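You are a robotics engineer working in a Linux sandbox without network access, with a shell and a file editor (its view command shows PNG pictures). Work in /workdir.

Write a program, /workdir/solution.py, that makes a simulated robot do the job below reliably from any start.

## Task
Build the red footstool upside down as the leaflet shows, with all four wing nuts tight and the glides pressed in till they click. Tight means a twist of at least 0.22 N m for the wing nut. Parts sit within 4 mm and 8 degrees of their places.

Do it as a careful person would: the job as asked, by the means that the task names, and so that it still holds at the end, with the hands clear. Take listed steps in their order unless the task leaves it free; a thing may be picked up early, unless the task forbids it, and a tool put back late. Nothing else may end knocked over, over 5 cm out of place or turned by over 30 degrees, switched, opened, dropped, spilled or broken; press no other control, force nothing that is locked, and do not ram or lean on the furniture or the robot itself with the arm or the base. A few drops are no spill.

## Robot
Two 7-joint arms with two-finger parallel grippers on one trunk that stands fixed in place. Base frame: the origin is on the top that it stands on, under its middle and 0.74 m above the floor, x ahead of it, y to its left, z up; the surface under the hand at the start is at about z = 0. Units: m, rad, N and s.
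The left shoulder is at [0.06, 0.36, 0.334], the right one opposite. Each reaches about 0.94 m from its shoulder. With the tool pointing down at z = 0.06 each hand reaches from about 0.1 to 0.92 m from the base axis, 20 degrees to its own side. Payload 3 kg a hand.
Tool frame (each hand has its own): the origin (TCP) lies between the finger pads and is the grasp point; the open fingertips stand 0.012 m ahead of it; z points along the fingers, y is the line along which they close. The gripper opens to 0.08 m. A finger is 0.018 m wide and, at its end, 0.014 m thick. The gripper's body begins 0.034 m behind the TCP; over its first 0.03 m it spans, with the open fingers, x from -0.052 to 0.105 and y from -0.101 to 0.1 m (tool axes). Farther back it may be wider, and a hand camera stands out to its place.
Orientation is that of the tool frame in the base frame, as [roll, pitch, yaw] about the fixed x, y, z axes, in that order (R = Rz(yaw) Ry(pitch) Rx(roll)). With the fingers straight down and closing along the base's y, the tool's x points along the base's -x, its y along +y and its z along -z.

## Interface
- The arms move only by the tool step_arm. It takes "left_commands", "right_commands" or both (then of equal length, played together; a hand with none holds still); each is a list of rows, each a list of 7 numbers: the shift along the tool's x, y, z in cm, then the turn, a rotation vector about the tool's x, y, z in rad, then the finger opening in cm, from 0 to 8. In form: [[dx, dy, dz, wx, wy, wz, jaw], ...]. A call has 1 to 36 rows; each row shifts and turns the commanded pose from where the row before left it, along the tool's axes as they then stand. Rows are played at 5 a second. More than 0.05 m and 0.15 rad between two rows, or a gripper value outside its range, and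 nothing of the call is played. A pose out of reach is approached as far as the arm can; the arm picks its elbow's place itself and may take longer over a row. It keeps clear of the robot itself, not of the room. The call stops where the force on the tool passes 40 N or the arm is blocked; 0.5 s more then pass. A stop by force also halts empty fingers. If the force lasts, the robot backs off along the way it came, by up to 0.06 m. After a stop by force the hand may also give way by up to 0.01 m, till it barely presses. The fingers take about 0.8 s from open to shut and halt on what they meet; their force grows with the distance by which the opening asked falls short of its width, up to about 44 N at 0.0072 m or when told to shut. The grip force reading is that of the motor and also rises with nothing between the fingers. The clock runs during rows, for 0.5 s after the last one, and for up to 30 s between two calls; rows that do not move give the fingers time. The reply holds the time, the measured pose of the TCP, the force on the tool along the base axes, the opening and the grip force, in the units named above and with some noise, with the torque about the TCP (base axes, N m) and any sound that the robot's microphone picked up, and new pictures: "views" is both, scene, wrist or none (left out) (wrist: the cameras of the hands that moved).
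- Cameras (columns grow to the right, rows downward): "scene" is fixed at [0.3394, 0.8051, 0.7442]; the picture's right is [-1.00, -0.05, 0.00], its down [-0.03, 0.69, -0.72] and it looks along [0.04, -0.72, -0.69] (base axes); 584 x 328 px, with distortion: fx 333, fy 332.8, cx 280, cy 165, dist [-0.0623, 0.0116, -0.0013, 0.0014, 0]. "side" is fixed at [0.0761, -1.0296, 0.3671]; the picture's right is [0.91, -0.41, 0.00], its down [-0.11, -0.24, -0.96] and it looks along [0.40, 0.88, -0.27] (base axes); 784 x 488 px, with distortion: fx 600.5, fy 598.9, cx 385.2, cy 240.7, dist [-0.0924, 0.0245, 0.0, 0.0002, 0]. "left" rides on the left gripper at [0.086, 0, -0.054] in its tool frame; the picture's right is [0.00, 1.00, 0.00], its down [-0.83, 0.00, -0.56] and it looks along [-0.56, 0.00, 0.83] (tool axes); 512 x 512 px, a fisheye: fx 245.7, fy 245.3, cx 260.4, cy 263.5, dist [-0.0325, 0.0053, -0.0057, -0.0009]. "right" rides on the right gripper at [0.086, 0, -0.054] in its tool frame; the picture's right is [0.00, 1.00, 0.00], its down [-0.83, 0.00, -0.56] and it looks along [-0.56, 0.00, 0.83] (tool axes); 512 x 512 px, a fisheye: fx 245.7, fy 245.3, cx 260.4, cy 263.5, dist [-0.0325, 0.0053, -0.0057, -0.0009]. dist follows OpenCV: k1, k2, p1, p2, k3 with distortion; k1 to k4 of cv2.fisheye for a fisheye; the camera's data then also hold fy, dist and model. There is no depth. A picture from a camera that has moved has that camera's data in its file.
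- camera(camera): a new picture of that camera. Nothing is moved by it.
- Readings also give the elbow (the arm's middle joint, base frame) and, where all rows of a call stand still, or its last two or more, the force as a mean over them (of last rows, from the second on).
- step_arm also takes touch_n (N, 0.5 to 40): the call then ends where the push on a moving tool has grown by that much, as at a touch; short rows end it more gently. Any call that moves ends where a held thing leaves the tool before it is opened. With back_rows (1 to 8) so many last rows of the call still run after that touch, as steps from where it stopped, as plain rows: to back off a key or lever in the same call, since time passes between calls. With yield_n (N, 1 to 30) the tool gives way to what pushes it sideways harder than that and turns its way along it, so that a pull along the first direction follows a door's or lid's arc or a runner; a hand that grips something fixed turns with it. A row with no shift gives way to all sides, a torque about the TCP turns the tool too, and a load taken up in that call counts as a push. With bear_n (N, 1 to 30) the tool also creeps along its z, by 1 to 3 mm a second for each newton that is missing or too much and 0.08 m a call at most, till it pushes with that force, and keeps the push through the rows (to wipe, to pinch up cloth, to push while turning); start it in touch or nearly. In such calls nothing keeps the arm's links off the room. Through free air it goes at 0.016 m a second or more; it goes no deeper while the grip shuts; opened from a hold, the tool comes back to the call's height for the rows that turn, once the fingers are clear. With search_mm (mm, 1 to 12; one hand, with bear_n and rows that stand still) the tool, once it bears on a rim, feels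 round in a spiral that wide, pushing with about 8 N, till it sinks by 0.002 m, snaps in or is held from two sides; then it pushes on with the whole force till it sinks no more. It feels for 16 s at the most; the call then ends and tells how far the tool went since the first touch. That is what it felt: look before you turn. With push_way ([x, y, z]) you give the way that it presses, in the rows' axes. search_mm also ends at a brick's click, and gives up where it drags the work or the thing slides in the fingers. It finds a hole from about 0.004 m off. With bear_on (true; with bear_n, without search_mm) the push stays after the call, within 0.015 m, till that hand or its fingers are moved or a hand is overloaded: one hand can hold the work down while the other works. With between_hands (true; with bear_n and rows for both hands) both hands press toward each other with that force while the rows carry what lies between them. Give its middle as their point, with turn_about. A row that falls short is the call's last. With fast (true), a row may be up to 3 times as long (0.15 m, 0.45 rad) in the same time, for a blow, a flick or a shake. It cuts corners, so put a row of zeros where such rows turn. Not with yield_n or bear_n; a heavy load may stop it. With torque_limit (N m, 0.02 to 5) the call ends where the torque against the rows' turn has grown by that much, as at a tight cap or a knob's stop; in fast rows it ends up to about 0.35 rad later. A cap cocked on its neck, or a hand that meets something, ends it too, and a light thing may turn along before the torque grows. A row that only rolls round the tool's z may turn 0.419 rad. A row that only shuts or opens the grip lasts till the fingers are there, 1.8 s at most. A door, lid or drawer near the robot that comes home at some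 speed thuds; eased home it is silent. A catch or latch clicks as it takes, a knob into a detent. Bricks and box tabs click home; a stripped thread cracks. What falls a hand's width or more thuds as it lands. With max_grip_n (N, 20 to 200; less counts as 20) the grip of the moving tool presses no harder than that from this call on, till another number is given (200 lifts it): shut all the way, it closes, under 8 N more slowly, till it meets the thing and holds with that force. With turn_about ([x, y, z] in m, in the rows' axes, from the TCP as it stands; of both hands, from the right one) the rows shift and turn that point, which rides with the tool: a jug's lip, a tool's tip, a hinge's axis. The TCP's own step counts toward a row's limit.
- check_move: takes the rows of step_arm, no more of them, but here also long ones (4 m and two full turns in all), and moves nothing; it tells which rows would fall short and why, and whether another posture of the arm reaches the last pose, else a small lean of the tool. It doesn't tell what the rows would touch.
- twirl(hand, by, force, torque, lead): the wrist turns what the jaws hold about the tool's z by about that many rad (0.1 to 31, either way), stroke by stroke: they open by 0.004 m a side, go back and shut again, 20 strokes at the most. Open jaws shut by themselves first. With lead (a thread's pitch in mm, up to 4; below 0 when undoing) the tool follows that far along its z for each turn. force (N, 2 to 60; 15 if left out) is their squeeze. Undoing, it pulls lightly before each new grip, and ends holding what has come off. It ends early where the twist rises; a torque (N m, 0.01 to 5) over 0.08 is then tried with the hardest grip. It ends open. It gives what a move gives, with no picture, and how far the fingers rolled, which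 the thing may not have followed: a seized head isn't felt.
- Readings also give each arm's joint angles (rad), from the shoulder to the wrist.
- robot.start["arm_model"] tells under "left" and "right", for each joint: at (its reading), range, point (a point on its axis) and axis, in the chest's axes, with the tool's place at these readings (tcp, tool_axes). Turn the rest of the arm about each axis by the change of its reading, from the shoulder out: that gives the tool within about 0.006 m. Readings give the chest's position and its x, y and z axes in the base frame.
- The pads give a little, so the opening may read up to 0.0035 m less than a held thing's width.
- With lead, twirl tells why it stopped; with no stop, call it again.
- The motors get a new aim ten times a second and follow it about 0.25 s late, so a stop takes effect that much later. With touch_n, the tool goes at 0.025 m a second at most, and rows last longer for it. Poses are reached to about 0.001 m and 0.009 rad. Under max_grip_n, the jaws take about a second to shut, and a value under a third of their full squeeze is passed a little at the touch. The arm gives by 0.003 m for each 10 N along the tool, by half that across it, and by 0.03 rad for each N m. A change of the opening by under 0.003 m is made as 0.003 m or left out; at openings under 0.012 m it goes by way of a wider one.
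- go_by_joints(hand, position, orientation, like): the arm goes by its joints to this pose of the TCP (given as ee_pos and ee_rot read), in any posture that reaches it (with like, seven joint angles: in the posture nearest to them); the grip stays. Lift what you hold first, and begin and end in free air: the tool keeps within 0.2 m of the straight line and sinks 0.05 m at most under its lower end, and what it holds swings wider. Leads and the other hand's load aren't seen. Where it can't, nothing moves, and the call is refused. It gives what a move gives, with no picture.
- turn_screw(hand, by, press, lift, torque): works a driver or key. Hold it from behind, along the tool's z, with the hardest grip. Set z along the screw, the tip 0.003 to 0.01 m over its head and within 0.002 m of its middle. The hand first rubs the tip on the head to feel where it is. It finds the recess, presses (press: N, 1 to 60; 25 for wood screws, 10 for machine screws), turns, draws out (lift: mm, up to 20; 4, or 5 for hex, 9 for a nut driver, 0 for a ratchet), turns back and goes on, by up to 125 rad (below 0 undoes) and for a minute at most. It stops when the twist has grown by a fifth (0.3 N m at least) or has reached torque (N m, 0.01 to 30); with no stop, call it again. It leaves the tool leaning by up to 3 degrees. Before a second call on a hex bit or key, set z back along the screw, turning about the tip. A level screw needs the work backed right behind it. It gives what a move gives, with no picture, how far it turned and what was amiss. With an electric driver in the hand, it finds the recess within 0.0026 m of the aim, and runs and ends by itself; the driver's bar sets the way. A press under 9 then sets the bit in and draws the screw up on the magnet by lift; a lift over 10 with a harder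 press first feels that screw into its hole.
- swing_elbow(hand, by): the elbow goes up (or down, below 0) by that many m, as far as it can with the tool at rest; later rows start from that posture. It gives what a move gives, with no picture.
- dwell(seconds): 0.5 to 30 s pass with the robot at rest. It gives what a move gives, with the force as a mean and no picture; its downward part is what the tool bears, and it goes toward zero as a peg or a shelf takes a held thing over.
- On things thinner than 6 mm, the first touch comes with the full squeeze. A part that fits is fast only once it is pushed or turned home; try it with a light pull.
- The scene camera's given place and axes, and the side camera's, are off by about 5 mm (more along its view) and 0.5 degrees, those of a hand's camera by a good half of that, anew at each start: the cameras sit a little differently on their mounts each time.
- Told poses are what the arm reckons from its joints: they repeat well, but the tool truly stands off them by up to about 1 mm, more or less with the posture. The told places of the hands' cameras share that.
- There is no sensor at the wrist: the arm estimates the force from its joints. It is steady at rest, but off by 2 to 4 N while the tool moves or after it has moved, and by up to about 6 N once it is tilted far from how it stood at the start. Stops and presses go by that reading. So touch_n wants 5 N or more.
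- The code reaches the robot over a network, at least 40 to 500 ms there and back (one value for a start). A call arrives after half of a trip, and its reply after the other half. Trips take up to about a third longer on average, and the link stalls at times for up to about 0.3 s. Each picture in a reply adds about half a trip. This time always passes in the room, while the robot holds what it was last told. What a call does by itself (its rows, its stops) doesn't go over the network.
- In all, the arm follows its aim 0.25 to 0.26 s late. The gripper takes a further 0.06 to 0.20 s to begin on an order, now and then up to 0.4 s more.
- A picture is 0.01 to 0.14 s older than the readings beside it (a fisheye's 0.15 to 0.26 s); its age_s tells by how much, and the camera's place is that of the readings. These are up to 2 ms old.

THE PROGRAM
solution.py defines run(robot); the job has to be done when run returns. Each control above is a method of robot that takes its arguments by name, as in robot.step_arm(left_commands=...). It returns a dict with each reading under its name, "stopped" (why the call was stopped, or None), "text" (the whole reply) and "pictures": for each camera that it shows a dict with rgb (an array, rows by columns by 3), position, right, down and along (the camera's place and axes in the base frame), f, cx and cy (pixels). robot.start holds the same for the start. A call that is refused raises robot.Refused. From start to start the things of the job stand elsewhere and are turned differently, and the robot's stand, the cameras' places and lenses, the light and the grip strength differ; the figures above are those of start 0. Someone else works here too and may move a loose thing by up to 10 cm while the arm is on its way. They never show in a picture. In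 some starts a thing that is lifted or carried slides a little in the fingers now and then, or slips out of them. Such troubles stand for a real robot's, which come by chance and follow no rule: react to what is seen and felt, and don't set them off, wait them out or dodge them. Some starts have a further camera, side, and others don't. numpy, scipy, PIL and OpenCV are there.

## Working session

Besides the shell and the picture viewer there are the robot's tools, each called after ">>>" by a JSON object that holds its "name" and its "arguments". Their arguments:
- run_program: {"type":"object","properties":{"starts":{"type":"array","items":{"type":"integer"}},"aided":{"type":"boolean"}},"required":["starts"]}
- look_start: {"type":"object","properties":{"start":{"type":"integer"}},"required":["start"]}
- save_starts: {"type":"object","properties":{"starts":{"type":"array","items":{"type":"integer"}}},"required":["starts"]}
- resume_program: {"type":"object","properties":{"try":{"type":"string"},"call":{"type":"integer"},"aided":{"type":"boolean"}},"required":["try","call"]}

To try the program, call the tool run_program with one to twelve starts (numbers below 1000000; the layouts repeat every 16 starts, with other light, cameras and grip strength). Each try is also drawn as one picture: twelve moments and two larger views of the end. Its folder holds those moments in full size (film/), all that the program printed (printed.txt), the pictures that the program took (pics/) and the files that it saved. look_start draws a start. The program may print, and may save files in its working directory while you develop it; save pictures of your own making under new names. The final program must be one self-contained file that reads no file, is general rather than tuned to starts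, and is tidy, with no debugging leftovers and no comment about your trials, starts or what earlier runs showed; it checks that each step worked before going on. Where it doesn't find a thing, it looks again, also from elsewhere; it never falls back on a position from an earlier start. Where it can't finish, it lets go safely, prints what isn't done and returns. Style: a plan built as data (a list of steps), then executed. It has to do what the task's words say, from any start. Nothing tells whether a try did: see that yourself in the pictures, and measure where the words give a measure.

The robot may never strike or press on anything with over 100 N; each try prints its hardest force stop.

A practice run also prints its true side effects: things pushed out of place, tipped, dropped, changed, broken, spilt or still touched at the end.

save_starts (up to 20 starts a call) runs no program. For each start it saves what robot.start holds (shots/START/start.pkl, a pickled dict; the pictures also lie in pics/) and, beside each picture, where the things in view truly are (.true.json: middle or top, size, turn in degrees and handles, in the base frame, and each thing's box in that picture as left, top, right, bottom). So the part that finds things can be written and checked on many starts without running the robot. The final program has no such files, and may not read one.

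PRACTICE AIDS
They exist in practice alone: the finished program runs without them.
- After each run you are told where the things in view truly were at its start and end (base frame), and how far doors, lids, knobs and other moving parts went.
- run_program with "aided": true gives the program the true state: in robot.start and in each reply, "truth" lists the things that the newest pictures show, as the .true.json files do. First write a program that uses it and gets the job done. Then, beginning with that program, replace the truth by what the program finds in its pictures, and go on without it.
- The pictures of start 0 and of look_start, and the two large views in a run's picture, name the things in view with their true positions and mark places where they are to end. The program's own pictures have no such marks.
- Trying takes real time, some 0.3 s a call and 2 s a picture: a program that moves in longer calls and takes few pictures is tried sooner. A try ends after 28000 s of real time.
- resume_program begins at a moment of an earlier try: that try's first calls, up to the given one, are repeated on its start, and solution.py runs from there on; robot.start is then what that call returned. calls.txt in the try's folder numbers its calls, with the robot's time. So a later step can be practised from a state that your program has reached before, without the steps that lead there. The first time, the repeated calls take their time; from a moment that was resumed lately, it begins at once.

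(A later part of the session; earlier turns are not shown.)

```bash
cd /workdir && cat src/70* dev/harness.py dev/t_plan.py dev/t1.py dev/lg.sh dev/vv.py dev/ck.py
```

```text
# ---------------------------------------------------------------- the workplace: what is known of it, and looking at it

STAND = Shape('stand', None, [rod(116, (0, 62), at(-20)), box((-70, 64), 72, (50, 125)),
                              box(56, 56, (0, 900), at(-22, 0, 110) @ turned(Y, -0.25))], step=0.008)
UNSEEN = Shape('unseen', None, [box((-100, 860), 1700, (230, 232)), box((600, 860), 1100, (300, 302))], step=0.02)
NEXT_TABLE = Shape('next table', None, [box((-50, 800), 340, (60, 62)), box((540, 800), 270, (0, 280))], step=0.015)
SURVEY = [((0.60, 0.36, 0.36), 30, 25), ((0.45, 0.10, 0.34), -80, 20), ((0.22, 0.05, 0.36), -80, 34),
          ((0.44, 0.12, 0.34), 80, 10), ((0.35, 0.54, 0.34), 80, 30)]  # the left hand's place, yaw and pitch
LOOKOUTS = [np.array([x, y, 0]) for x in (0.14, 0.36, 0.56) for y in (-0.55, -0.28, 0, 0.28, 0.55)]
PARKED = np.array([-1.4, -0.3, 0, 1.7, 0, 1.6, -0.5])
PARTS = [LEG, LONG_RAIL, LONG_CLEAT, SHORT_CLEAT, NOTCHED_RAIL, NUT, GLIDE]
SEEN = 0.5  # the score from which a thing counts as found


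class Workplace:
    """The two arms and the things on the table."""

    def __init__(self, robot):
        self.arms, self.rng = [Arm(robot, hand) for hand in HANDS], np.random.default_rng(0)
        self.active, self.bodies, self.built = self.arms[0], [], {}
        self.fixed = [Body(STAND, np.eye(4)), Body(UNSEEN, np.eye(4))]
        self.ends, self.hints = (-0.72, 0.72), []

    @property
    def top(self):
        return next(b for b in self.bodies if b.shape is TOP)

    @property
    def things(self):
        return self.bodies + self.fixed[:1]

    def loose(self, shape):
        return [b for b in self.bodies if b.shape is shape and b not in self.built.values()]

    def lacks(self, shape):
        return sum(b.shape is shape for b in self.bodies) < STOCK[shape]

    def lose(self, body):
        self.bodies.remove(body)
        self.hints.append(Body(body.shape, body.T, 1.0))

    def other(self, arm):
        return self.arms[1 - self.arms.index(arm)]

    def room(self, arm):
        """What the arm has to keep clear of while the other one is parked."""
        other = copy.copy(self.other(arm))
        other.q = PARKED
        return Room(arm, other, [b for b in self.bodies if b is not arm.held] + self.fixed)

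    def follow_path(self, arm, q):
        for _ in range(6):
            room = Room(arm, self.other(arm), [b for b in self.bodies if b is not arm.held] + self.fixed)
            path = room.path(arm.q, q, arm.solids, self.rng) if np.abs(arm.q - q).max() > 0.01 else []
            if path is None:
                break
            if all(arm.swing(station) for station in path):
                return
        raise Trouble(f'the {arm.hand} arm finds no free path')

    def travel(self, arm, q):
        """Brings the arm to a posture, once the other one is parked."""
        if np.abs(self.other(arm).q - PARKED).max() > 0.3:
            self.follow_path(self.other(arm), PARKED)
        self.active = arm
        self.follow_path(arm, q)

    def look(self, arm):
        reply = arm.play([arm.aim] * 2, views='wrist')
        balls = [np.column_stack([a.chain.balls(a.chain.frames(a.q)), BALL_RADIUS])[:-3 if a is arm else None] for a in self.arms]
        balls += [BASE_BALLS + (*a.chain.shoulder[:2], 0, 0) for a in self.arms]
        balls.append(np.column_stack([apply(self.other(arm).T, HAND_BALLS[:, :3]), HAND_BALLS[:, 3]]))
        if arm.hand not in reply['pictures']:
            raise Trouble(f'the {arm.hand} camera gave no picture')
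        return View(reply['pictures'][arm.hand], arm.lens, arm.T, arm.width, np.concatenate(balls))

    def look_from(self, arm, q):
        self.travel(arm, q)
        return self.look(arm)

    def look_around(self, place, high=0.24):
        """Up to three views of a place from different sides, by the hand that suits it best."""
        choices = []
        for arm in [self.active] if self.active.held else self.arms:
            room, solids, stops = self.room(arm), arm.solids, []
            for yaw, (lean, rise) in itertools.product(ROUND, ((0.4, 0), (0.6, 0.08))):
                T = hand_down((*place[:2], high + rise), yaw * DEG) @ pose((lean * (high + rise + 0.054) - 0.086, 0, 0))
                cost, q = room.posture(T, 0, solids, arm.q) if room.around_tool(T, solids) > 0.02 else (np.inf, None)
                stops += [(cost + 4 * rise + 0.25 * np.abs(q - arm.q).max(), apply(T, (0.086, 0, 0)), q)] if cost < 3 else []
            chosen = [min(stops, key=lambda stop: stop[0])] if stops else []
            while chosen and len(chosen) < 3:
                chosen.append(min(stops, key=lambda s: s[0] - 20 * min(0.6 * high, *(norm(s[1] - c[1]) for c in chosen))))
            if chosen:
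                spread = min(norm(a[1] - b[1]) for a, b in itertools.combinations(chosen, 2))
                choices.append((sum(c[0] for c in chosen) - 30 * min(spread, 0.6 * high) + (arm is not self.active), arm, chosen))
        if not choices:
            raise Trouble('no hand reaches a place to look from')
        _, arm, chosen = min(choices, key=lambda choice: choice[0])
        order = min(itertools.permutations(q for _, _, q in chosen), key=lambda qs: np.abs(np.diff([arm.q, *qs], axis=0)).max(1).sum())
        return [self.look_from(arm, q) for q in order]

    def search(self, shapes, views, region, least=SEEN):
        self.hints += discover(shapes, views, self.bodies, self.fixed[:1], region, self.rng, least)
        self.hints = [hint for hint in self.hints if self.lacks(hint.shape)]

    def refit(self, body, views, free, wider=(1, 3)):
        """Fits a known body anew, with more leeway where that matches clearly better; gives the fitted copy."""
        others = [b for b in self.things if b is not body]
        trials = [fit(Body(body.shape, body.T), views, others, free * factor) for factor in wider]
        return max(enumerate(trials), key=lambda trial: trial[1].score - 0.08 * trial[0])[1]

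    def shift_top(self, T):
        for body in self.built.values():
            body.T = T @ inv(self.top.T) @ body.T
        self.top.T = T

    def see_top(self, views):
        """Fits the top anew, and moves what is built on it along; tells whether it was seen."""
        self.shift_top(pose((*self.top.T[:2, 3], 0), Z * yaw_of(self.top.T)))
        seen = self.refit(self.top, views, leeway((1.5, 1.5, 0.7), (0.2, 0.2, 0.4)), (1, 4))
        if seen.score > 0.4:
            self.shift_top(seen.T)
        return seen.score > 0.4

    def find_top(self, views):
        """Looks for the top anywhere on the table."""
        found = []
        discover([TOP], views, found, self.fixed[:1], ((0, -0.6, 0.05), (0.8, 0.6, 0.085)), self.rng, 0.2)
        if not found:
            raise Trouble('the top is not to be seen')
        return found[0]

    def review(self, place, high=0.24):
        """Looks around a place, checks the things that should be there, and searches it for those that are missing."""
        views = self.look_around(place, high)
        if norm(place[:2] - self.top.T[:2, 3]) < 0.25 and not self.see_top(views):
            T = self.find_top(views).T
            self.shift_top(T @ turned(Z, np.pi * (T[:3, 0] @ self.top.T[:3, 0] < 0)))
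            self.see_top(views)
        for body in [b for shape in PARTS + [PLATE, BAR] for b in self.loose(shape) if b is not self.active.held]:
            others = [b for b in self.things if b is not body]
            if norm(body.middle[:2] - place[:2]) < 0.2 and sum(v.shows(body.middle[None], others)[0] for v in views) > 1:
                seen = self.refit(body, views, ON_TABLE if on_table(body) else ANYHOW, (1,))
                body.T = seen.T
                if seen.score < SEEN - 0.1:
                    self.lose(body)
        self.hints = [hint for hint in self.hints if norm(hint.middle[:2] - place[:2]) > 0.06]
        self.search([PLATE, BAR] + PARTS, views, ((*(place[:2] - 0.3), 0), (*(place[:2] + 0.3), 0.26)))
        return views

    def find(self, shape, effort):
        """Looks for what is lacking of a shape at so many places at the most, the likeliest first."""
        last = max((h for h in self.hints if h.shape is shape), key=lambda h: h.score, default=self.top).middle
        places = sorted(LOOKOUTS, key=lambda place: norm(place - last))
        for k in range(effort):
            hint = max((h for h in self.hints if h.shape is shape and h.score > 0.3), key=lambda h: h.score, default=None)
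            if not self.lacks(shape):
                return
            if hint and k % 3 < 2:
                self.hints.remove(hint)
                self.review(hint.middle, 0.24 if k == 0 else 0.16)
            else:
                places.append(places.pop(0))
                self.review(places[-1])

    def survey(self):
        """Finds the things on the table, and how the cameras sit on the hands."""
        views = []
        for arm, side in zip(self.arms, (1, -1)):
            for (x, y, z), yaw, pitch in SURVEY:
                T = hand_down((x, y * side, z), yaw * side * DEG, pitch * DEG)
                views.append(self.look_from(arm, self.room(arm).posture(T, 0, arm.solids, arm.q)[1]))
            balance(views[-len(SURVEY):])
        self.ends = table_ends(views)
        region = (-0.07, self.ends[0], 0), (0.8, self.ends[1], 0.2)
        self.bodies = [self.find_top(views)]
        calibrate(self.bodies, views, self.things, (6, 5, 4, 3, 2.5, 2, 1.5))
        self.search([LEAFLET], views, ((0.4, self.ends[0], 0), (WALL, self.ends[1], 0.22)), 0.3)
        self.search([PLATE, LEG, LONG_RAIL, BAR, LONG_CLEAT, SHORT_CLEAT, NOTCHED_RAIL], views, region)
        calibrate([b for b in self.bodies if on_table(b) and b.shape is not LEAFLET], views, self.things, (2.5, 2, 1.5, 1.3))
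        self.search([NUT, GLIDE], views, region)
        self.fixed[1:] = [Body(NEXT_TABLE, pose((0, y + 0.22 * np.sign(y), 0))) for y in self.ends]
        return views


# ======== dev harness
import pickle, time, io, traceback
np.set_printoptions(precision=2, suppress=True, linewidth=200)
LOGF = open('log.txt', 'w', buffering=1)
def SAY(*a): print(*a, file=LOGF)
def NOTE(what, body, before, axes=None):
    s = strayed(body, before); R = (before if axes is None else axes)[:3, :3]
    SAY(f'  {what} {body.shape.name} score {body.score:.2f} at', body.T[:3, 3] / MM, f'yaw {yaw_of(body.T) / DEG:.1f} tilt {np.arccos(body.T[2, 2].clip(-1, 1)) / DEG:.1f} moved', s[:3] @ R / MM, s[3:] @ R / DEG)
class Spy:
    def __init__(s, robot, calls=0): s.r, s.start, s.Refused, s.calls, s.last = robot, robot.start, robot.Refused, calls, robot.start
    def __getattr__(s, name):
        def call(**k):
            s.calls += 1
            hand = k.get('hand') or ('left' if 'left_commands' in k else 'right')
            opts = {a: (len(b) if a.endswith('commands') else b) for a, b in k.items() if a not in ('position', 'orientation', 'like', 'hand') and b != 'none'}
            try: r = getattr(s.r, name)(**k)
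            except s.r.Refused as e:
                SAY(f'#{s.calls} {name} REFUSED', e, np.array(s.last[hand + '_joint angles']), np.array(k.get('like', 0))); raise
            if hand + '_ee_pos' in r:
                s.last = r
                if 'like' in k and np.abs(np.array(r[hand + '_joint angles']) - k['like'])[[1, 3, 5]].max() > 0.08: SAY('  OTHER POSTURE', np.array(r[hand + '_joint angles']), np.array(k['like']))
                extra = [l for l in r['text'].split('\n') if l and not l.startswith(('time', 'left_', 'right_', 'chest', 'left joints allow', 'right joints allow', 'stopped'))]
                SAY(f'#{s.calls} t{r["time"]:.1f} {hand[0]} {name[:7]}', ' '.join(f'{a[:5]}={b}' for a, b in opts.items()), 'p', np.array(r[hand + '_ee_pos']) / MM, 'F', np.array(r[hand + '_contact_force']).round(1), 'M', np.array(r[hand + '_ft_torque']),
                    f'w{r[hand + "_gripper_width"] / MM:.1f} g{r[hand + "_grip_force"]}', (r['stopped'] or '').split('; the commanded')[0].replace('the force on the tool changed by as much as was asked', 'TOUCH'), ' | '.join(extra)[:400])
            return r
        return call
SHAPES = {k: v for k, v in globals().items() if isinstance(v, Shape)}
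SHAPES.update({f'{k}{i}': s for k, v in list(globals().items()) if k.endswith('_SEATS') for i, s in enumerate(v)})
def save(shop, name, extra=None):
    ids = {id(v): k for k, v in SHAPES.items()}; spy = shop.arms[0].robot
    class P(pickle.Pickler):
        def persistent_id(s, o):
            if o is spy: return 'robot'
            if isinstance(o, type) and o.__module__ == Body.__module__: return 'class ' + o.__name__
            return ids.get(id(o))
    with open(f'{name}.pkl', 'wb') as f: P(f).dump((spy.calls, shop, extra))
    SAY(f'== saved {name} at call {spy.calls}, cpu {time.process_time():.0f}')
def restore(robot, path):
    spy = Spy(robot)
    class U(pickle.Unpickler):
        def persistent_load(s, k): return spy if k == 'robot' else globals()[k[6:]] if k.startswith('class ') else SHAPES[k]
    spy.calls, shop, extra = U(open(path, 'rb')).load()
    for arm in shop.arms:
        if arm.hand + '_ee_pos' in robot.start: arm.note(robot.start)
        vars(arm).setdefault('aim', arm.T); vars(arm).setdefault('refused', [])
    return shop, extra
_look = Workplace.look
def look_and_keep(self, arm, *a, **k):
    view = _look(self, arm, *a, **k); view.call = arm.robot.calls
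    tones, view.tones = view.tones, None
    keep = copy.copy(view); keep.lens = copy.deepcopy(view.lens); view.tones = tones
    pickle.dump(({k: v for k, v in vars(keep).items() if k not in ('lens', 'hand')}, keep.lens.shift, keep.lens.gains, arm.width, arm.hand, [(b.shape.name, b.T, b is arm.held, b in self.built.values()) for b in self.bodies]), open(f'v{view.call}.pkl', 'wb'))
    return view
Workplace.look = look_and_keep
import sys; sys.path.insert(0,'/workdir/dev')
from dv import *
BYNAME={s.name:s for s in STOCK}
class FakeRobot:
    def __init__(s,n): s.start=pickle.load(open(f'/workdir/shots/{n%16}/start.pkl','rb'))
def shop_of(n):
    shop=Workplace(FakeRobot(n))
    shop.bodies=[Body(BYNAME[k],T,s) for k,T,s in pickle.load(open(f'/workdir/data/found{n}.pkl','rb'))]
    shop.fixed[1:]=[Body(NEXT_TABLE, pose((0, y + 0.22 * np.sign(y), 0))) for y in (-0.72,0.72)]
    return shop
def describe(w):
    g=w.grasp.T; T0=w.body.T@g; T1=w.goal.T@g
    return f"{w.arm.hand[0]} c{w.cost:.1f} x{g[0,3]*1000:.0f} z{g[2,3]*1000:.0f} p{np.degrees(np.arcsin(g[2,0])):.0f}"
if __name__=='__main__':
  for n in map(int,sys.argv[1:]):
    shop=shop_of(n); print('layout',n)
    for seats in (LEG_SEATS,LONG_RAIL_SEATS,NOTCHED_RAIL_SEATS,LONG_CLEAT_SEATS,SHORT_CLEAT_SEATS,NUT_SEATS,GLIDE_SEATS):
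        shape=seats[0].shape; out=[]; t=time.time()
        for _ in seats:
            loose=shop.loose(shape); free=[s for s in seats if s not in shop.built]
            if not loose: out.append('NOPART'); break
            pl=Planner({a:shop.room(a,True) for a in shop.arms},shop.active,set())
            w=pl.direct(loose,[g for s in free for g in s.goals(shop.top)])
            if not w:
                b=loose[0]
                take={a.hand[0]:sum(bool(pl.taking(a,b,g)) for g in GRASPS[shape]) for a in shop.arms}
                leave={a.hand[0]:sum(bool(pl.leaving(a,b,g,free[0].goals(shop.top)[0])) for g in GRASPS[shape]) for a in shop.arms}
                out.append(f'NONE {b.T[:3,3].round(2)} take{take} leave{leave}')
                b.T=free[0].goals(shop.top)[0].T; shop.built[free[0]]=b
            else:
                out.append(describe(w)); w.body.T=w.goal.T; shop.built[w.goal.seat]=w.body; shop.active=w.arm
        print(f'  {shape.name} {time.time()-t:.0f}s:',' | '.join(out),flush=True)

def run(robot):
    try:
        shop = Builder(Spy(robot))
        shop.survey(); save(shop, 'survey')
        for name, seats in (('leg', LEG_SEATS), ('long', LONG_RAIL_SEATS), ('notched', NOTCHED_RAIL_SEATS), ('lcleat', LONG_CLEAT_SEATS), ('scleat', SHORT_CLEAT_SEATS)):
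            for k in range(len(seats)):
                way = shop.choose(seats)
                shop.take(way)
                shop.place(way); save(shop, f'{name}{k}')
        arm = shop.active
        for yaw, pitch, back, z in ((0, 0, 0.04, 0.26), (90, 10, 0.03, 0.27), (-80, 10, 0.03, 0.27), (40, 30, 0.0, 0.27), (-40, 30, 0.0, 0.27)):
            T = hand_down(shop.top.T[:3, 3] + Z * z, yaw * DEG, pitch * DEG) @ pose((-back, 0, 0))
            shop.visit(arm, T); shop.look(arm, 3)
        save(shop, 'looked')
    except Exception:
        SAY(traceback.format_exc())
#!/bin/bash
# compact log: lg.sh RUN
cut -c1-200 /workdir/runs/$1*/log.txt | sed -E 's/step_ar (right|left)=//; s/ +/ /g; s/\[ /[/g; s/stopped in row ([0-9]+) \((right|left) hand\):/row\1/; s/views=wrist/V/'
import sys; sys.path.insert(0,'/workdir/dev')
from dv import *
BY={s.name:s for s in vars(lib).values() if isinstance(s,Shape)}
def loadv(run,call,lenses=None):
    import glob
    d,shift,gains,width,hand,bodies=pickle.load(open(glob.glob(f'/workdir/runs/{run}*/v{call}.pkl')[0],'rb'))
    v=View.__new__(View); vars(v).update(d); v.lens=Lens(shift,gains) if lenses is None else lenses.setdefault(hand,Lens(shift,gains))
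    v.hand=Solids(p for p in hand_solids(width).pieces if p[0][0,3]<0.03).moved(v.tool); v.develop(); v.side=hand; v.width=width
    bs=[Body(BY[n],T) for n,T,h,b in bodies]
    for b,(n,T,h,bu) in zip(bs,bodies): b.held,b.built=h,bu
    return v,bs
if __name__=='__main__':
    # vv.py run zoom overlay(0/1) calls...   (call or call:x:y:size crop)
    run,zoom,ov=sys.argv[1],float(sys.argv[2]),int(sys.argv[3]); ims=[]
    for c in sys.argv[4:]:
        c=c.split(':'); v,bs=loadv(run,c[0]); z=zoom if len(c)==1 else zoom*512/int(c[3])
        im=draw(v,bs if ov else [],zoom=z)
        if len(c)>1: x,y,s=(int(float(k)*z) for k in c[1:]); im=im[max(0,y-s//2):y+s//2,max(0,x-s//2):x+s//2]
        cv2.putText(im,c[0],(3,14),0,0.5,(255,255,0)); ims.append(im)
    mont(ims,'/workdir/pics/tmp.png',min(len(ims),3 if len(ims)!=4 else 2))
import sys; sys.path.insert(0,'/workdir/dev')
from dv import *
import glob
SHAPES = {k: v for k, v in vars(lib).items() if isinstance(v, Shape)}
SHAPES.update({f'{k}{i}': s for k, v in list(vars(lib).items()) if k.endswith('_SEATS') for i, s in enumerate(v)})
def ck(run,name):
    class U(pickle.Unpickler):
        def persistent_load(s, k): return None if k == 'robot' else vars(lib)[k[6:]] if k.startswith('class ') else SHAPES[k]
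    calls,shop,extra=U(open(glob.glob(f'/workdir/runs/{run}*/{name}.pkl')[0],'rb')).load()
    for a in shop.arms: vars(a).setdefault('aim', a.T); vars(a).setdefault('refused', [])
    return shop
```

```bash
cd /workdir && ls src_old_0920 && cat src_old_0920/75* src_old_0920/80* src_old_0920/85*
```

```text
00_head.py
10_kin.py
20_shapes.py
25_parts.py
30_room.py
40_view.py
45_find.py
50_arm.py
60_plan.py
70_shop.py
75_seats.py
80_job.py
85_nuts.py


# ---------------------------------------------------------------- where the parts go, in the top's frame

@dataclass(eq=False)
class Seat:
    """A place in the stool: the part that it takes, its pose there, and from how far above it is lowered."""
    shape: Shape
    T: np.ndarray
    high: float
    turns: tuple = (0, 180)
    slide: float = 0.0
    depth: float = 0.014

    def goals(self, top):
        return [Goal(top.T @ self.T @ turned(Z, a * DEG), self.high, 0.0, self.slide, self) for a in self.turns]


def seat_pose(x, y, z, yaw=0):
    return at(x, y, z) @ turned(Z, yaw * DEG)


LEG_FOOT, RAIL_FOOT = 55.0, 68.0
LEG_SEATS = [Seat(LEG, seat_pose(i * SOCKET_X, j * SOCKET_Y, LEG_FOOT, yaw), 0.04, (0,))
             for i, j, yaw in ((-1, -1, 0), (1, -1, 90), (1, 1, 180), (-1, 1, 270))]
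LONG_RAIL_SEATS = [Seat(LONG_RAIL, seat_pose(0, s * SOCKET_Y, RAIL_FOOT), 0.18, depth=0.05) for s in (-1, 1)]
NOTCHED_RAIL_SEATS = [Seat(NOTCHED_RAIL, seat_pose(s * SOCKET_X, 0, RAIL_FOOT, 90), 0.18, slide=0.033, depth=0.05) for s in (-1, 1)]
LONG_CLEAT_SEATS = [Seat(LONG_CLEAT, seat_pose(0, 0, RAIL_FOOT + 36), 0.14, depth=0.025)]
SHORT_CLEAT_SEATS = [Seat(SHORT_CLEAT, seat_pose(0, 0, RAIL_FOOT + 48, 90), 0.13, depth=0.025)]
NUT_SEATS = [Seat(NUT, seat_pose(x, y, z - 2), 0.12, (0, 180, 96, 84, 264, 276)) for x, y, z in STUDS]
GLIDE_SEATS = [Seat(GLIDE, seat_pose(i * SOCKET_X, j * SOCKET_Y, LEG_FOOT + LEG_TOP - STEM_TOP), 0.035, tuple(range(0, 360, 30)), 0.008) for i, j in CORNERS]


# ---------------------------------------------------------------- taking parts and setting them in

TOP_PLAY = leeway((1.5, 1.5, 0.7), (0.2, 0.2, 0.4))


class Builder(Workplace):
    """Moves parts from the table into the stool."""

    def choose(self, seats):
        free = [seat for seat in seats if seat not in self.built]
        planner = Planner({arm: self.room(arm, True) for arm in self.arms}, self.active, set())
        way = planner.direct(self.loose(seats[0].shape), [goal for seat in free for goal in seat.goals(self.top)])
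        if not way:
            raise Trouble(f'no {seats[0].shape.name} can be reached')
        return way

    def fit_top(self, views):
        top, before = self.top, self.top.T
        fit(top, views, self.things, TOP_PLAY)
        for body in self.built.values():
            body.T = top.T @ inv(before) @ body.T
        NOTE('top', top, before)

    def fit_held(self, arm, view, wide=1.0):
        before = arm.held.T
        fit(arm.held, [view], self.things, wide * leeway((1.5, 0.4, 1), (0.7, 1.5, 1.5), arm.T))
        arm.in_hand = inv(arm.T) @ arm.held.T
        NOTE('held', arm.held, before, arm.T)

    def take(self, way):
        arm, body, grasp = way.arm, way.body, way.grasp
        arm.fingers(grasp.width + SPARE)
        self.travel(arm, way.over_part)
        view, before = self.look(arm), body.T
        fit(body, [view], self.things, ON_TABLE if on_table(body) else ANYHOW)
        NOTE('part', body, before)
        T = body.T @ grasp.T
        arm.glide(raised(T, 0.03))
        if arm.move(T, 0.025, 1, touch_n=10)['stopped']:
            raise Trouble('touched')
        arm.fingers(0)
        arm.held, arm.in_hand = body, inv(arm.T) @ body.T
        arm.glide(raised(arm.aim, HOVER))
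        self.fit_held(arm, self.look(arm))

    def place(self, way):
        arm, body, seat = way.arm, way.body, way.goal.seat
        in_top = inv(self.top.T) @ way.goal.T
        self.travel(arm, way.over_goal)
        view = self.look(arm)
        self.fit_held(arm, view)
        self.fit_top([view])
        arm.glide(raised(self.top.T @ in_top, seat.depth + 0.01) @ inv(arm.in_hand), 0.05)
        view = self.look(arm, 1)
        self.fit_held(arm, view)
        self.fit_top([view])
        goal = self.top.T @ in_top @ inv(arm.in_hand)
        arm.glide(raised(goal, seat.depth + 0.005), 0.02)
        arm.move(raised(goal, seat.slide or -0.003), 0.015, touch_n=8)
        self.look(arm, 1)
        SAY('depth', (arm.T[:3, 3] - goal[:3, 3]) / MM)
        arm.held = None
        arm.fingers(way.grasp.width + LET_GO)
        self.built[seat] = body
        arm.glide(raised(arm.aim, seat.high - seat.slide))
        body.T = self.top.T @ in_top
        view, before = self.look(arm), self.top.T @ in_top
        self.fit_top([view])
        fit(body, [view], self.things, leeway(1.5, 1.5))
        NOTE('seated', body, self.top.T @ in_top)
def NOTE(*a): pass
def SAY(*a): pass


# ---------------------------------------------------------------- work with an empty hand inside the stool

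class Chore(NamedTuple):
    cost: float
    opening: float
    poses: list


def orbit(centre, yaw, pitch, turns, start):
    """Tool poses that take the shut fingertips clockwise round an upright axis, while the hand sways above them."""
    level, out = hand_down(centre, yaw), []
    for k in round((start - yaw) / (30 * DEG) - 0.5) - np.arange(int(12 * turns) + 1):
        way = np.array([np.cos(yaw + (k + 0.5) * 30 * DEG), np.sin(yaw + (k + 0.5) * 30 * DEG), 0]) @ level[:3, :3]
        aside = np.sign(way) * (0.009, 0.014, 0) + 0.0098 * way
        out.append(level @ pose(aside, np.cross(Z, aside) / 0.16) @ turned(Y, pitch) @ pose(-0.012 * Z))
    return out


class Fitter(Builder):

    def prepare(self, chores, body, high, margin=0.005):
        """Picks the cheapest chore that a hand has room for, and brings that hand above its first pose."""
        rooms, best = {arm: self.room(arm, True) for arm in self.arms}, None
        for chore in sorted(chores, key=lambda c: c.cost):
            if best and chore.cost + 0.3 > best[0]:
                break
            solids = hand_solids(chore.opening)
            if any(rooms[self.active].around_tool(T, solids, body) < margin for T in chore.poses[::-1]):
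                continue
            for arm, room in rooms.items():
                found = room.column(chore.poses[0], high, solids, body, arm.q, 0.003)
                if found:
                    way, miss = arm.chain.follow(found[0], [raised(chore.poses[0], high / 2)] + chore.poses)
                    cost = chore.cost + found[1] + 0.4 * (arm is not self.active)
                    if miss < 0.001 and arm.chain.slack(way).min() > 0.04 and room.around_arm(way, solids).min() > 0.002 \
                            and (not best or cost < best[0]):
                        best = cost, arm, chore, found[0]
        if not best:
            raise Trouble(f'no hand has room at the {body.shape.name}')
        _, arm, chore, q = best
        arm.fingers(chore.opening)
        self.travel(arm, q)
        return arm, chore

    def see_nut(self, arm, seat):
        nut, view = self.built[seat], self.look(arm)
        self.fit_top([view])
        others, before = [b for b in self.things if b is not nut], nut.T
        T = raised(self.top.T @ seat.T, nut.T[2, 3] - (self.top.T @ seat.T)[2, 3])
        best = max((fit(Body(NUT, T @ turned(Z, a * DEG)), [view], others, leeway((0.5, 0.5, 2), (0.5, 0.5, 8)))
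                    for a in range(0, 180, 20)), key=lambda b: b.score)
        nut.T, nut.score = best.T, best.score
        NOTE('nut', nut, before)

    def strokes(self, nut):
        out = []
        for lag, pitch, half, sweep in itertools.product(range(0, 56, 6), (0, 12, 24, -15), (0, 180), (12, 24, 36, 48)):
            yaws = yaw_of(nut.T) + (half - lag - np.arange(0, sweep + 1, 12)) * DEG
            poses = [hand_down(nut.T[:3, 3] + Z * (0.018 + abs(pitch) * 1e-4), yaw, pitch * DEG) for yaw in yaws]
            out.append(Chore(lag / 100 + abs(pitch) / 60 - sweep / 30, 0.038, poses))
        return out
```

```bash
cd /workdir && cat dev/t3.py dev/t4.py dev/t5.py dev/t6.py dev/dv.py; ls runs; ls runs/025*/ | head -50
```

```text
def run(robot):
    try:
        shop, _ = restore(robot, '/workdir/runs/014_start14/lcleat0.pkl')
        for s in NUT_SEATS: s.turns = (84, 96, 264, 276)
        way = shop.choose(NUT_SEATS[:2]); arm = way.arm
        SAY(way.grasp.T[:3], way.goal.T[:3])
        shop.take(way)
        in_top = inv(shop.top.T) @ way.goal.T
        shop.travel(arm, way.over_goal)
        view = shop.look(arm); shop.fit_held(arm, view); shop.fit_top([view])
        for h in (0.03, 0.008):
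            arm.glide(raised(shop.top.T @ in_top, h) @ inv(arm.in_hand), 0.05)
            view = shop.look(arm); shop.fit_held(arm, view); shop.fit_top([view])
        save(shop, 'over', (in_top, shop.arms.index(arm)))
        goal = shop.top.T @ in_top @ inv(arm.in_hand)
        arm.glide(raised(goal, 0.006), 0.02)
        arm.move(raised(goal, -0.012), 0.005, touch_n=5)
        SAY('nut foot', arm.held.T[:3, 3] / MM, 'stud', (shop.top.T @ in_top)[:3, 3] / MM + (0, 0, 2))
        shop.look(arm)
        save(shop, 'on', (in_top, shop.arms.index(arm)))
    except Exception:
        SAY(traceback.format_exc())

def orbit(centre, yaw, pitch, angles, r0=0.0095):
    level, out = hand_down(centre, yaw), []
    for a in angles:
        d = np.array([np.cos(a), np.sin(a), 0]) @ level[:3, :3]
        off = np.sign(d) * (0.009, 0.014, 0) + r0 * d
        out.append(level @ pose(off, np.cross(Z, off) / 0.16) @ turned(Y, pitch) @ pose(-0.012 * Z))
    return out

def run(robot):
    try:
        shop, (in_top, k) = restore(robot, '/workdir/runs/015_start14/on.pkl')
        arm = shop.arms[k]; nut = arm.held
        base = arm.aim; c = nut.T[:3, 3].copy()
        arm.held = None; arm.fingers(0.024); arm.glide(raised(arm.aim, 0.035))
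        def see():
            view, before = shop.look(arm), nut.T
            best = max((fit(Body(NUT, nut.T @ turned(Z, a * DEG)), [view], [b for b in shop.things if b is not nut], leeway((0.3, 0.3, 2), (0.5, 0.5, 8))) for a in range(0, 180, 20)), key=lambda b: b.score)
            nut.T, nut.score = best.T, best.score; NOTE('nut', nut, before)
        see()
        yaw0 = np.arctan2(-arm.aim[1, 0], -arm.aim[0, 0]); room = shop.room(arm)
        tip = np.array([c[0], c[1], 0.127]); arm.fingers(0)
        rooms = {a: min(room.around_tool(T, arm.solids, nut) for T in orbit(tip, yaw0 + a * DEG, 0, yaw0 + a * DEG + np.pi / 12 + np.arange(12) * np.pi / 6)) for a in range(-30, 31, 3)}
        SAY({a: round(r / MM) for a, r in rooms.items()})
        yaw = yaw0 + max(rooms, key=rooms.get) * DEG
        over = hand_down(tip + Z * 0.045, yaw)
        for n in range(7):
            k0 = round((yaw_of(nut.T) + np.pi / 2 - yaw - np.pi / 12) / (np.pi / 6))
            poses = orbit(tip, yaw, 0, yaw + np.pi / 12 + (k0 - np.arange(28)) * np.pi / 6)
            arm.glide(raised(poses[0], 0.03)); arm.move(poses[0], 0.02, touch_n=8)
            r = arm.play(poses[1:], touch_n=10)
            shop.look(arm, 3)
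            arm.glide(raised(arm.aim, 0.03)); arm.glide(over); see()
            if r["stopped"] and nut.T[2, 3] < 0.117: break
        view = shop.look(arm); shop.fit_top([view]); nut.T[:2, 3] = (shop.top.T @ in_top)[:2, 3]; see()
        save(shop, 'cranked', (in_top, k, yaw))
        c = nut.T[:3, 3].copy(); start = yaw + wrap(yaw_of(nut.T) - yaw, np.pi)
        SAY('yaws', yaw / DEG, start / DEG)
        start = np.clip(start, yaw - 10 * DEG, yaw + 12 * DEG)
        arm.fingers(0.04); arm.glide(hand_down(c + Z * 0.05, start)); arm.move(hand_down(c + Z * 0.016, start), 0.02, touch_n=8)
        arm.play([arm.aim] * 3); arm.fingers(0); arm.play([arm.aim] * 3); shop.look(arm, 3)
        for n in range(1, 14):
            T = hand_down(c + Z * 0.016, start - n * 2 * DEG)
            if shop.room(arm).around_tool(T, arm.solids, nut, table=0.1) < 0.002: SAY('no room'); break
            r = arm.play([T] * 4)
            SAY('   yaw', (np.arctan2(-arm.T[1, 0], -arm.T[0, 0]) - start) / DEG, 'of', -2 * n)
        shop.look(arm, 3); arm.fingers(0.04); arm.play([arm.aim] * 3); arm.glide(raised(arm.aim, 0.035)); see()
        save(shop, 'twisted', (in_top, k, yaw))
    except Exception:
        SAY(traceback.format_exc())

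def run(robot):
    try:
        shop, (in_top, k, yaw) = restore(robot, '/workdir/runs/020_start14/twisted.pkl'); shop.__class__ = Fitter
        arm = shop.arms[k]; nut = min(shop.loose(NUT), key=lambda b: -b.T[2, 3]); seat = NUT_SEATS[0]; shop.built[seat] = nut
        SAY(shop.top.T @ seat.T, nut.T)
        arm.glide(raised(arm.aim, 0.09))
        for n in range(4):
            t = time.process_time()
            arm, chore = shop.prepare(shop.strokes(nut), nut, 0.125); top = shop.top.T
            yaw = lambda T: np.arctan2(-T[1, 0], -T[0, 0])
            SAY('stroke', arm.hand, [round(yaw(T) / DEG) for T in chore.poses], 'pitch', np.arcsin(chore.poses[0][2, 0]) / DEG, 'nut', yaw_of(nut.T) / DEG, 'cpu', time.process_time() - t)
            arm.glide(raised(chore.poses[0], 0.035), 0.06); shop.see_nut(arm, seat)
            poses = [shop.top.T @ inv(top) @ T for T in chore.poses]
            arm.move(poses[0], 0.02, touch_n=8); arm.play([arm.aim] * 3)
            arm.fingers(0); arm.play([arm.aim] * 3)
            for A, B in zip(poses, poses[1:]):
                for s in (1 / 3, 2 / 3, 1):
                    T = between(A, B, s); r = arm.play([T] * 4); SAY('   lag', wrap(yaw(arm.T) - yaw(T)) / DEG, 'at', yaw(T) / DEG)
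            shop.look(arm); arm.fingers(0.038); arm.play([arm.aim] * 3); arm.glide(raised(arm.aim, 0.035)); shop.see_nut(arm, seat)
            arm.glide(raised(arm.aim, 0.09))
        save(shop, 'twisted', (in_top, k, None))
    except Exception:
        SAY(traceback.format_exc())

def run(robot):
    try:
        shop, _ = restore(robot, '/workdir/runs/020_start14/twisted.pkl'); shop.__class__ = Fitter
        nut = min(shop.loose(NUT), key=lambda b: -b.T[2, 3]); seat = NUT_SEATS[0]; shop.built[seat] = nut
        arm = shop.arms[1]; arm.glide(raised(arm.aim, 0.09))
        for n in range(2):
            t = time.process_time()
            way = shop.choose(GLIDE_SEATS); arm = way.arm; SAY('cpu', time.process_time() - t, way.grasp.T[:3])
            shop.take(way)
            seat = way.goal.seat; leg = min((b for b in shop.bodies if b.shape is LEG), key=lambda b: norm(b.T[:2, 3] - way.goal.T[:2, 3]))
            in_leg = at(z=LEG_TOP - STEM_TOP) @ turned(Z, yaw_of(way.goal.T) - yaw_of(leg.T))
            shop.travel(arm, way.over_goal)
            for h in (0.035, 0.018):
                arm.glide(raised(leg.T @ in_leg, h) @ inv(arm.in_hand), 0.04)
                view = shop.look(arm); shop.fit_held(arm, view); before = leg.T
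                fit(leg, [view], shop.things, leeway((1.5, 1.5, 0.7), (0.7, 0.7, 1))); NOTE('leg', leg, before)
            goal = leg.T @ in_leg @ inv(arm.in_hand)
            arm.glide(raised(goal, 0.016), 0.02); shop.look(arm)
            for force in (6, 12, 20, 30):
                r = arm.move(raised(goal, -0.012), 0.005, touch_n=force); arm.play([arm.aim] * 2)
                SAY('depth', (arm.T[:3, 3] - goal[:3, 3]) / MM)
                if 'click' in r['text']: break
            shop.look(arm)
            arm.held = None; arm.fingers(0.034); shop.built[seat] = way.body; arm.glide(raised(arm.aim, 0.03)); shop.look(arm)
            arm.fingers(0); top = apply(leg.T, Z * (LEG_TOP + GLIDE_TOP - STEM_TOP) * MM)
            T = hand_down(top + Z * 0.012, np.arctan2(-arm.aim[1, 0], -arm.aim[0, 0]))
            arm.glide(raised(T, 0.015))
            for force in (8, 25):
                r = arm.move(raised(T, -0.015), 0.006, touch_n=force); arm.play([arm.aim] * 2); SAY('press', (arm.T[:3, 3] - T[:3, 3]) / MM)
            arm.glide(raised(T, 0.04)); shop.look(arm)
    except Exception:
        SAY(traceback.format_exc())
import sys, pickle, json, time, types, numpy as np, cv2
sys.path.insert(0, '/workdir/dev')
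from lib import *
import lib
from mont import mont
np.set_printoptions(precision=3, suppress=True, linewidth=200)
SH = {'padded footstool top': TOP, 'turned leg': LEG, 'long rail': LONG_RAIL, 'notched rail': NOTCHED_RAIL, 'long cleat': LONG_CLEAT, 'short cleat': SHORT_CLEAT, 'wing nut': NUT, 'floor glide': GLIDE}
def truth(n): return json.load(open(f'/workdir/shots/{n % 16}/pics/000_scene.true.json'))['things']
BASES = np.concatenate([BASE_BALLS + (0.06, s * 0.36, 0, 0) for s in (1, -1)])
def survey(n):
    lenses = {h: Lens() for h in HANDS}
    views = [View(p, lenses[h], T, 0.08, BASES) for h, T, p in pickle.load(open(f'/workdir/data/survey{n}.pkl', 'rb'))]
    balance(views[:5]); balance(views[5:])
    return views, lenses
def draw(view, bodies, around=None, size=60, zoom=8, others=None):
    if around is None: x0, y0, w = 0, 0, 512
    else:
        c = view.project(np.array(around)); x0, y0, w = int(c[0] - size), int(c[1] - size), 2 * size
    M = np.array([[zoom, 0, -x0 * zoom + (zoom - 1) / 2], [0, zoom, -y0 * zoom + (zoom - 1) / 2]], float)
    im = cv2.warpAffine(view.rgb, M, (int(w * zoom), int(w * zoom)), flags=cv2.INTER_CUBIC)
    for b in bodies:
        t = Trace(b, view, bodies if others is None else others, 3)
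        for p, rim in zip(t.pixels @ M[:, :2].T + M[:, 2], t.rim):
            cv2.circle(im, (int(p[0] * 16), int(p[1] * 16)), int(16 * (1.4 if zoom > 3 else 0.7)), (0, 255, 255) if rim else (0, 255, 0), -1, cv2.LINE_AA, 4)
    return im
002_start0
003_start0
004_start0
004_start14
004_start15
004_start4
006_start1
007_start0
007_start10
007_start11
007_start12
007_start2
007_start3
007_start4
007_start5
007_start6
007_start7
007_start8
007_start9
008_start13
008_start14
008_start15
008_start17
009_start14
010_start14
011_start14
012_start14
013_start14
014_start14
014_start2
014_start4
015_start14
016_start14
017_start14
018_start14
019_start14
020_start14
021_start14
022_start14
023_start14
024_start14
025_start14
calls.txt
film
film.png
log.txt
pics
printed.txt
solution.py
v301.pkl
v306.pkl
v312.pkl
v314.pkl
v316.pkl
v325.pkl
v328.pkl
v336.pkl
v343.pkl
v348.pkl
v352.pkl
v354.pkl
v356.pkl
v365.pkl
v368.pkl
v377.pkl
```

View /workdir/start0/pics/000_scene.png

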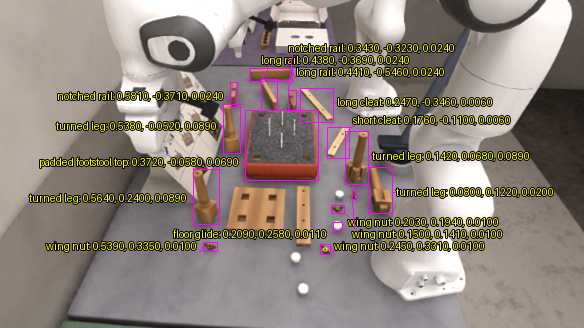

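```bash
cd /workdir && dev/lg.sh 015 | tail -12; echo; dev/lg.sh 016 | head -14; echo; dev/lg.sh 020 | grep -E "touch|nut|yaw" | head -50
```

```text
 held wing nut score 0.66 at [371.68 63.8 153.98] yaw -5.6 tilt 0.2 moved [0.16 0.16 0.01] [0.05 0.06 0.25]
 top top score 0.67 at [372.06 5.48 0.21] yaw 90.7 tilt 0.2 moved [0.31 -0.04 -0.03] [-0.01 -0. -0.02]
#226 t396.1 r 3 p [371.6 63.5 146.3] F [0.1 2.4 -0.5] M [-0.29 0.05 -0.18] w13.6 g36.1 
#227 t397.1 r 2 V p [371.6 63.5 146.5] F [0. 2.4 -0.6] M [-0.3 0.04 -0.18] w13.6 g36.1 
 held wing nut score 0.63 at [371.78 64.04 131.89] yaw -5.5 tilt 0.3 moved [0.18 -0.18 0.06] [-0.03 0.07 -0.02]
 top top score 0.68 at [372.27 5.29 0.16] yaw 90.7 tilt 0.2 moved [-0.2 -0.19 -0.05] [-0.02 -0. -0.01]
== saved over at call 227, cpu 3
#228 t398.1 r 1 p [371.5 63.3 143.9] F [-0.4 1. -0.4] M [-0.19 0.13 -0.12] w13.6 g36.2 
#229 t400.7 r 19 touch=5 p [371.5 63.3 136.6] F [-0.9 -0.8 -1.4] M [0. -0.01 -0.14] w13.6 g36.1 row10 TOUCH 
nut foot [371.68 63.84 121.99] stud [371.56 63.78 125.92]
#230 t401.8 r 2 V p [371.5 63.3 136.6] F [-1.1 -0.8 -1.3] M [0.01 -0.02 -0.13] w13.6 g35.3 
== saved on at call 230, cpu 3

#231 t403.2 r 5 touch=5 p [371.6 63.2 136.5] F [-1.2 -0.9 -1.8] M [-0.01 0. -0.13] w13.6 g35.9 row4 TOUCH 
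pull -> -7.884016874021293e-05
#232 t404.5 r 4 touch=5 p [371.6 63.2 136.5] F [-0.8 -0.7 -1.2] M [0.01 -0.01 -0.13] w13.6 g36.1 row4 TOUCH 
push -> -7.884016874021293e-05
#233 t406.4 r 6 p [371.6 63.2 136.4] F [-2.3 1. -1.6] M [-0.2 -0.06 -0.06] w13.8 g35.6 
#234 t407.1 r 1 V p [371.6 63.2 136.4] F [-2.2 0.9 -1.7] M [-0.2 -0.05 -0.06] w13.8 g36.1 
#235 t408.6 r 5 touch=5 p [371.6 63.2 136.4] F [-2. 1.2 -1.4] M [-0.21 -0.05 0.02] w13.8 g36.0 row4 TOUCH 
pull -> -0.00010384016874023794
#236 t409.8 r 3 p [371.6 63.2 136.4] F [-1.8 1.4 -0.8] M [-0.23 -0.04 0.01] w13.8 g36.3 
#237 t411.0 r 1 p [371.5 63.1 136.4] F [-2. 1.3 -0.8] M [-0.23 -0.07 -0.03] w23.7 g0.1 
#238 t412.0 r 2 p [372.2 63.5 171.5] F [-2.2 -0.5 -2.7] M [-0.08 -0.21 -0.18] w23.7 g0.1 
#239 t413.0 r 2 V p [372.3 63.4 171.2] F [-2.2 -0.4 -2.7] M [-0.1 -0.21 -0.18] w23.7 g0.1 
 nut wing nut score 0.45 at [371.9 63.57 122.28] yaw -21.3 tilt 0.3 moved [-0. -0.07 0.5 ] [0.02 0. -1.01]
#240 t414.4 r 1 p [372.3 63.4 171.2] F [-2.1 -0.4 -2.8] M [-0.1 -0.22 -0.18] w0.0 g28.0 

 nut wing nut score 0.51 at [371.78 63.62 122.14] yaw -5.2 tilt 0.3 moved [0. -0.12 0.25] [0.01 -0. 0.37]
#236 t411.2 r 8 touch=8 p [378.5 86.5 138.7] F [-3.2 1.6 0.8] M [-0.26 -0.18 -0.16] w0.0 g27.4 
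#237 t420.2 r 36 touch=10 p [380.6 44. 138.6] F [-1.9 1.3 -1.1] M [-0.22 -0.12 -0.12] w0.0 g27.8 row24 TOUCH 
 nut wing nut score 0.60 at [371.7 63.78 120.75] yaw 44.4 tilt 0.3 moved [-0.08 0.16 -1.39] [-0.06 0.03 49.57]
#243 t428.1 r 8 touch=8 p [354.6 79.6 138.8] F [-0.8 2.3 0. ] M [-0.2 0.12 0.01] w0.0 g27.9 
#244 t433.8 r 36 touch=10 p [357.8 51.6 138.4] F [-2.3 2. -0.6] M [-0.21 -0.03 0. ] w0.0 g28.3 row14 TOUCH 
 nut wing nut score 0.67 at [371.69 63.76 120.21] yaw 130.8 tilt 0.3 moved [-0.01 0.01 -0.53] [-0.02 0.07 86.39]
#250 t441.5 r 8 touch=8 p [361.4 41.8 139.3] F [-1. 1.6 -1. ] M [-0.24 0.13 -0.06] w0.0 g28.2 
#251 t455.2 r 36 touch=10 p [354.6 79.8 139.3] F [-2.4 -0.8 -1.1] M [0.04 0.07 -0.05] w0.0 g27.7 
 nut wing nut score 0.67 at [371.64 63.75 117.76] yaw -67.3 tilt 0.3 moved [0.02 0.03 -2.45] [0.04 -0.01 161.95]
#258 t463.9 r 8 touch=8 p [385. 81.8 138.9] F [-2.4 0.3 -0.5] M [-0.21 -0.05 -0.13] w0.0 g28.4 
#259 t476.5 r 36 touch=10 p [385.6 80.2 139.1] F [-1.5 1.4 -0.7] M [-0.21 -0.01 -0.14] w0.0 g28.0 row33 TOUCH 
 nut wing nut score 0.51 at [371.68 63.44 117.11] yaw 3.7 tilt 0.3 moved [0.32 -0.08 -0.65] [0.06 0.07 70.98]
#265 t484.4 r 8 touch=8 p [377.8 86.8 138.6] F [-0.3 -0.8 0.4] M [-0.02 0.2 -0.05] w0.0 g27.9 
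#266 t485.9 r 36 touch=10 p [385.6 78.2 138.7] F [-1.8 1.5 -2.6] M [-0.17 0. -0.09] w0.0 g28.1 row3 TOUCH 
 nut wing nut score 0.38 at [371.68 63.27 116.1 ] yaw 0.7 tilt 0.3 moved [0. -0.18 -1.02] [0.04 0.01 -2.99]
 top top score 0.81 at [372.47 3.57 0.06] yaw 90.6 tilt 0.2 moved [-1.76 -0.12 -0.1 ] [-0.05 -0.04 -0.09]
 nut wing nut score 0.61 at [371.71 62.12 116.38] yaw 4.4 tilt 0.3 moved [-0.03 0.14 0.29] [-0.05 -0.01 3.67]
yaws 10.501367766461511 4.385569952457332
#275 t497.4 r 9 touch=8 p [371.7 61.6 132. ] F [-1.3 1.5 0.4] M [-0.22 -0.01 -0.08] w40.0 g0.0 
 yaw -1.8878948839863545 of -2
 yaw -3.778655607918066 of -4
 yaw -5.680033651153561 of -6
 yaw -7.570794375085297 of -8
 yaw -9.748033996582416 of -10
 yaw -11.867977838566459 of -12
 yaw -13.816034342011273 of -14
 yaw -15.706795065942982 of -16
 yaw -17.65485156938777 of -18
 yaw -19.602908072832587 of -20
 nut wing nut score 0.59 at [371.74 62.19 116.74] yaw 168.1 tilt 0.3 moved [0.03 0.08 0.36] [-0.02 0.02 163.73]
```

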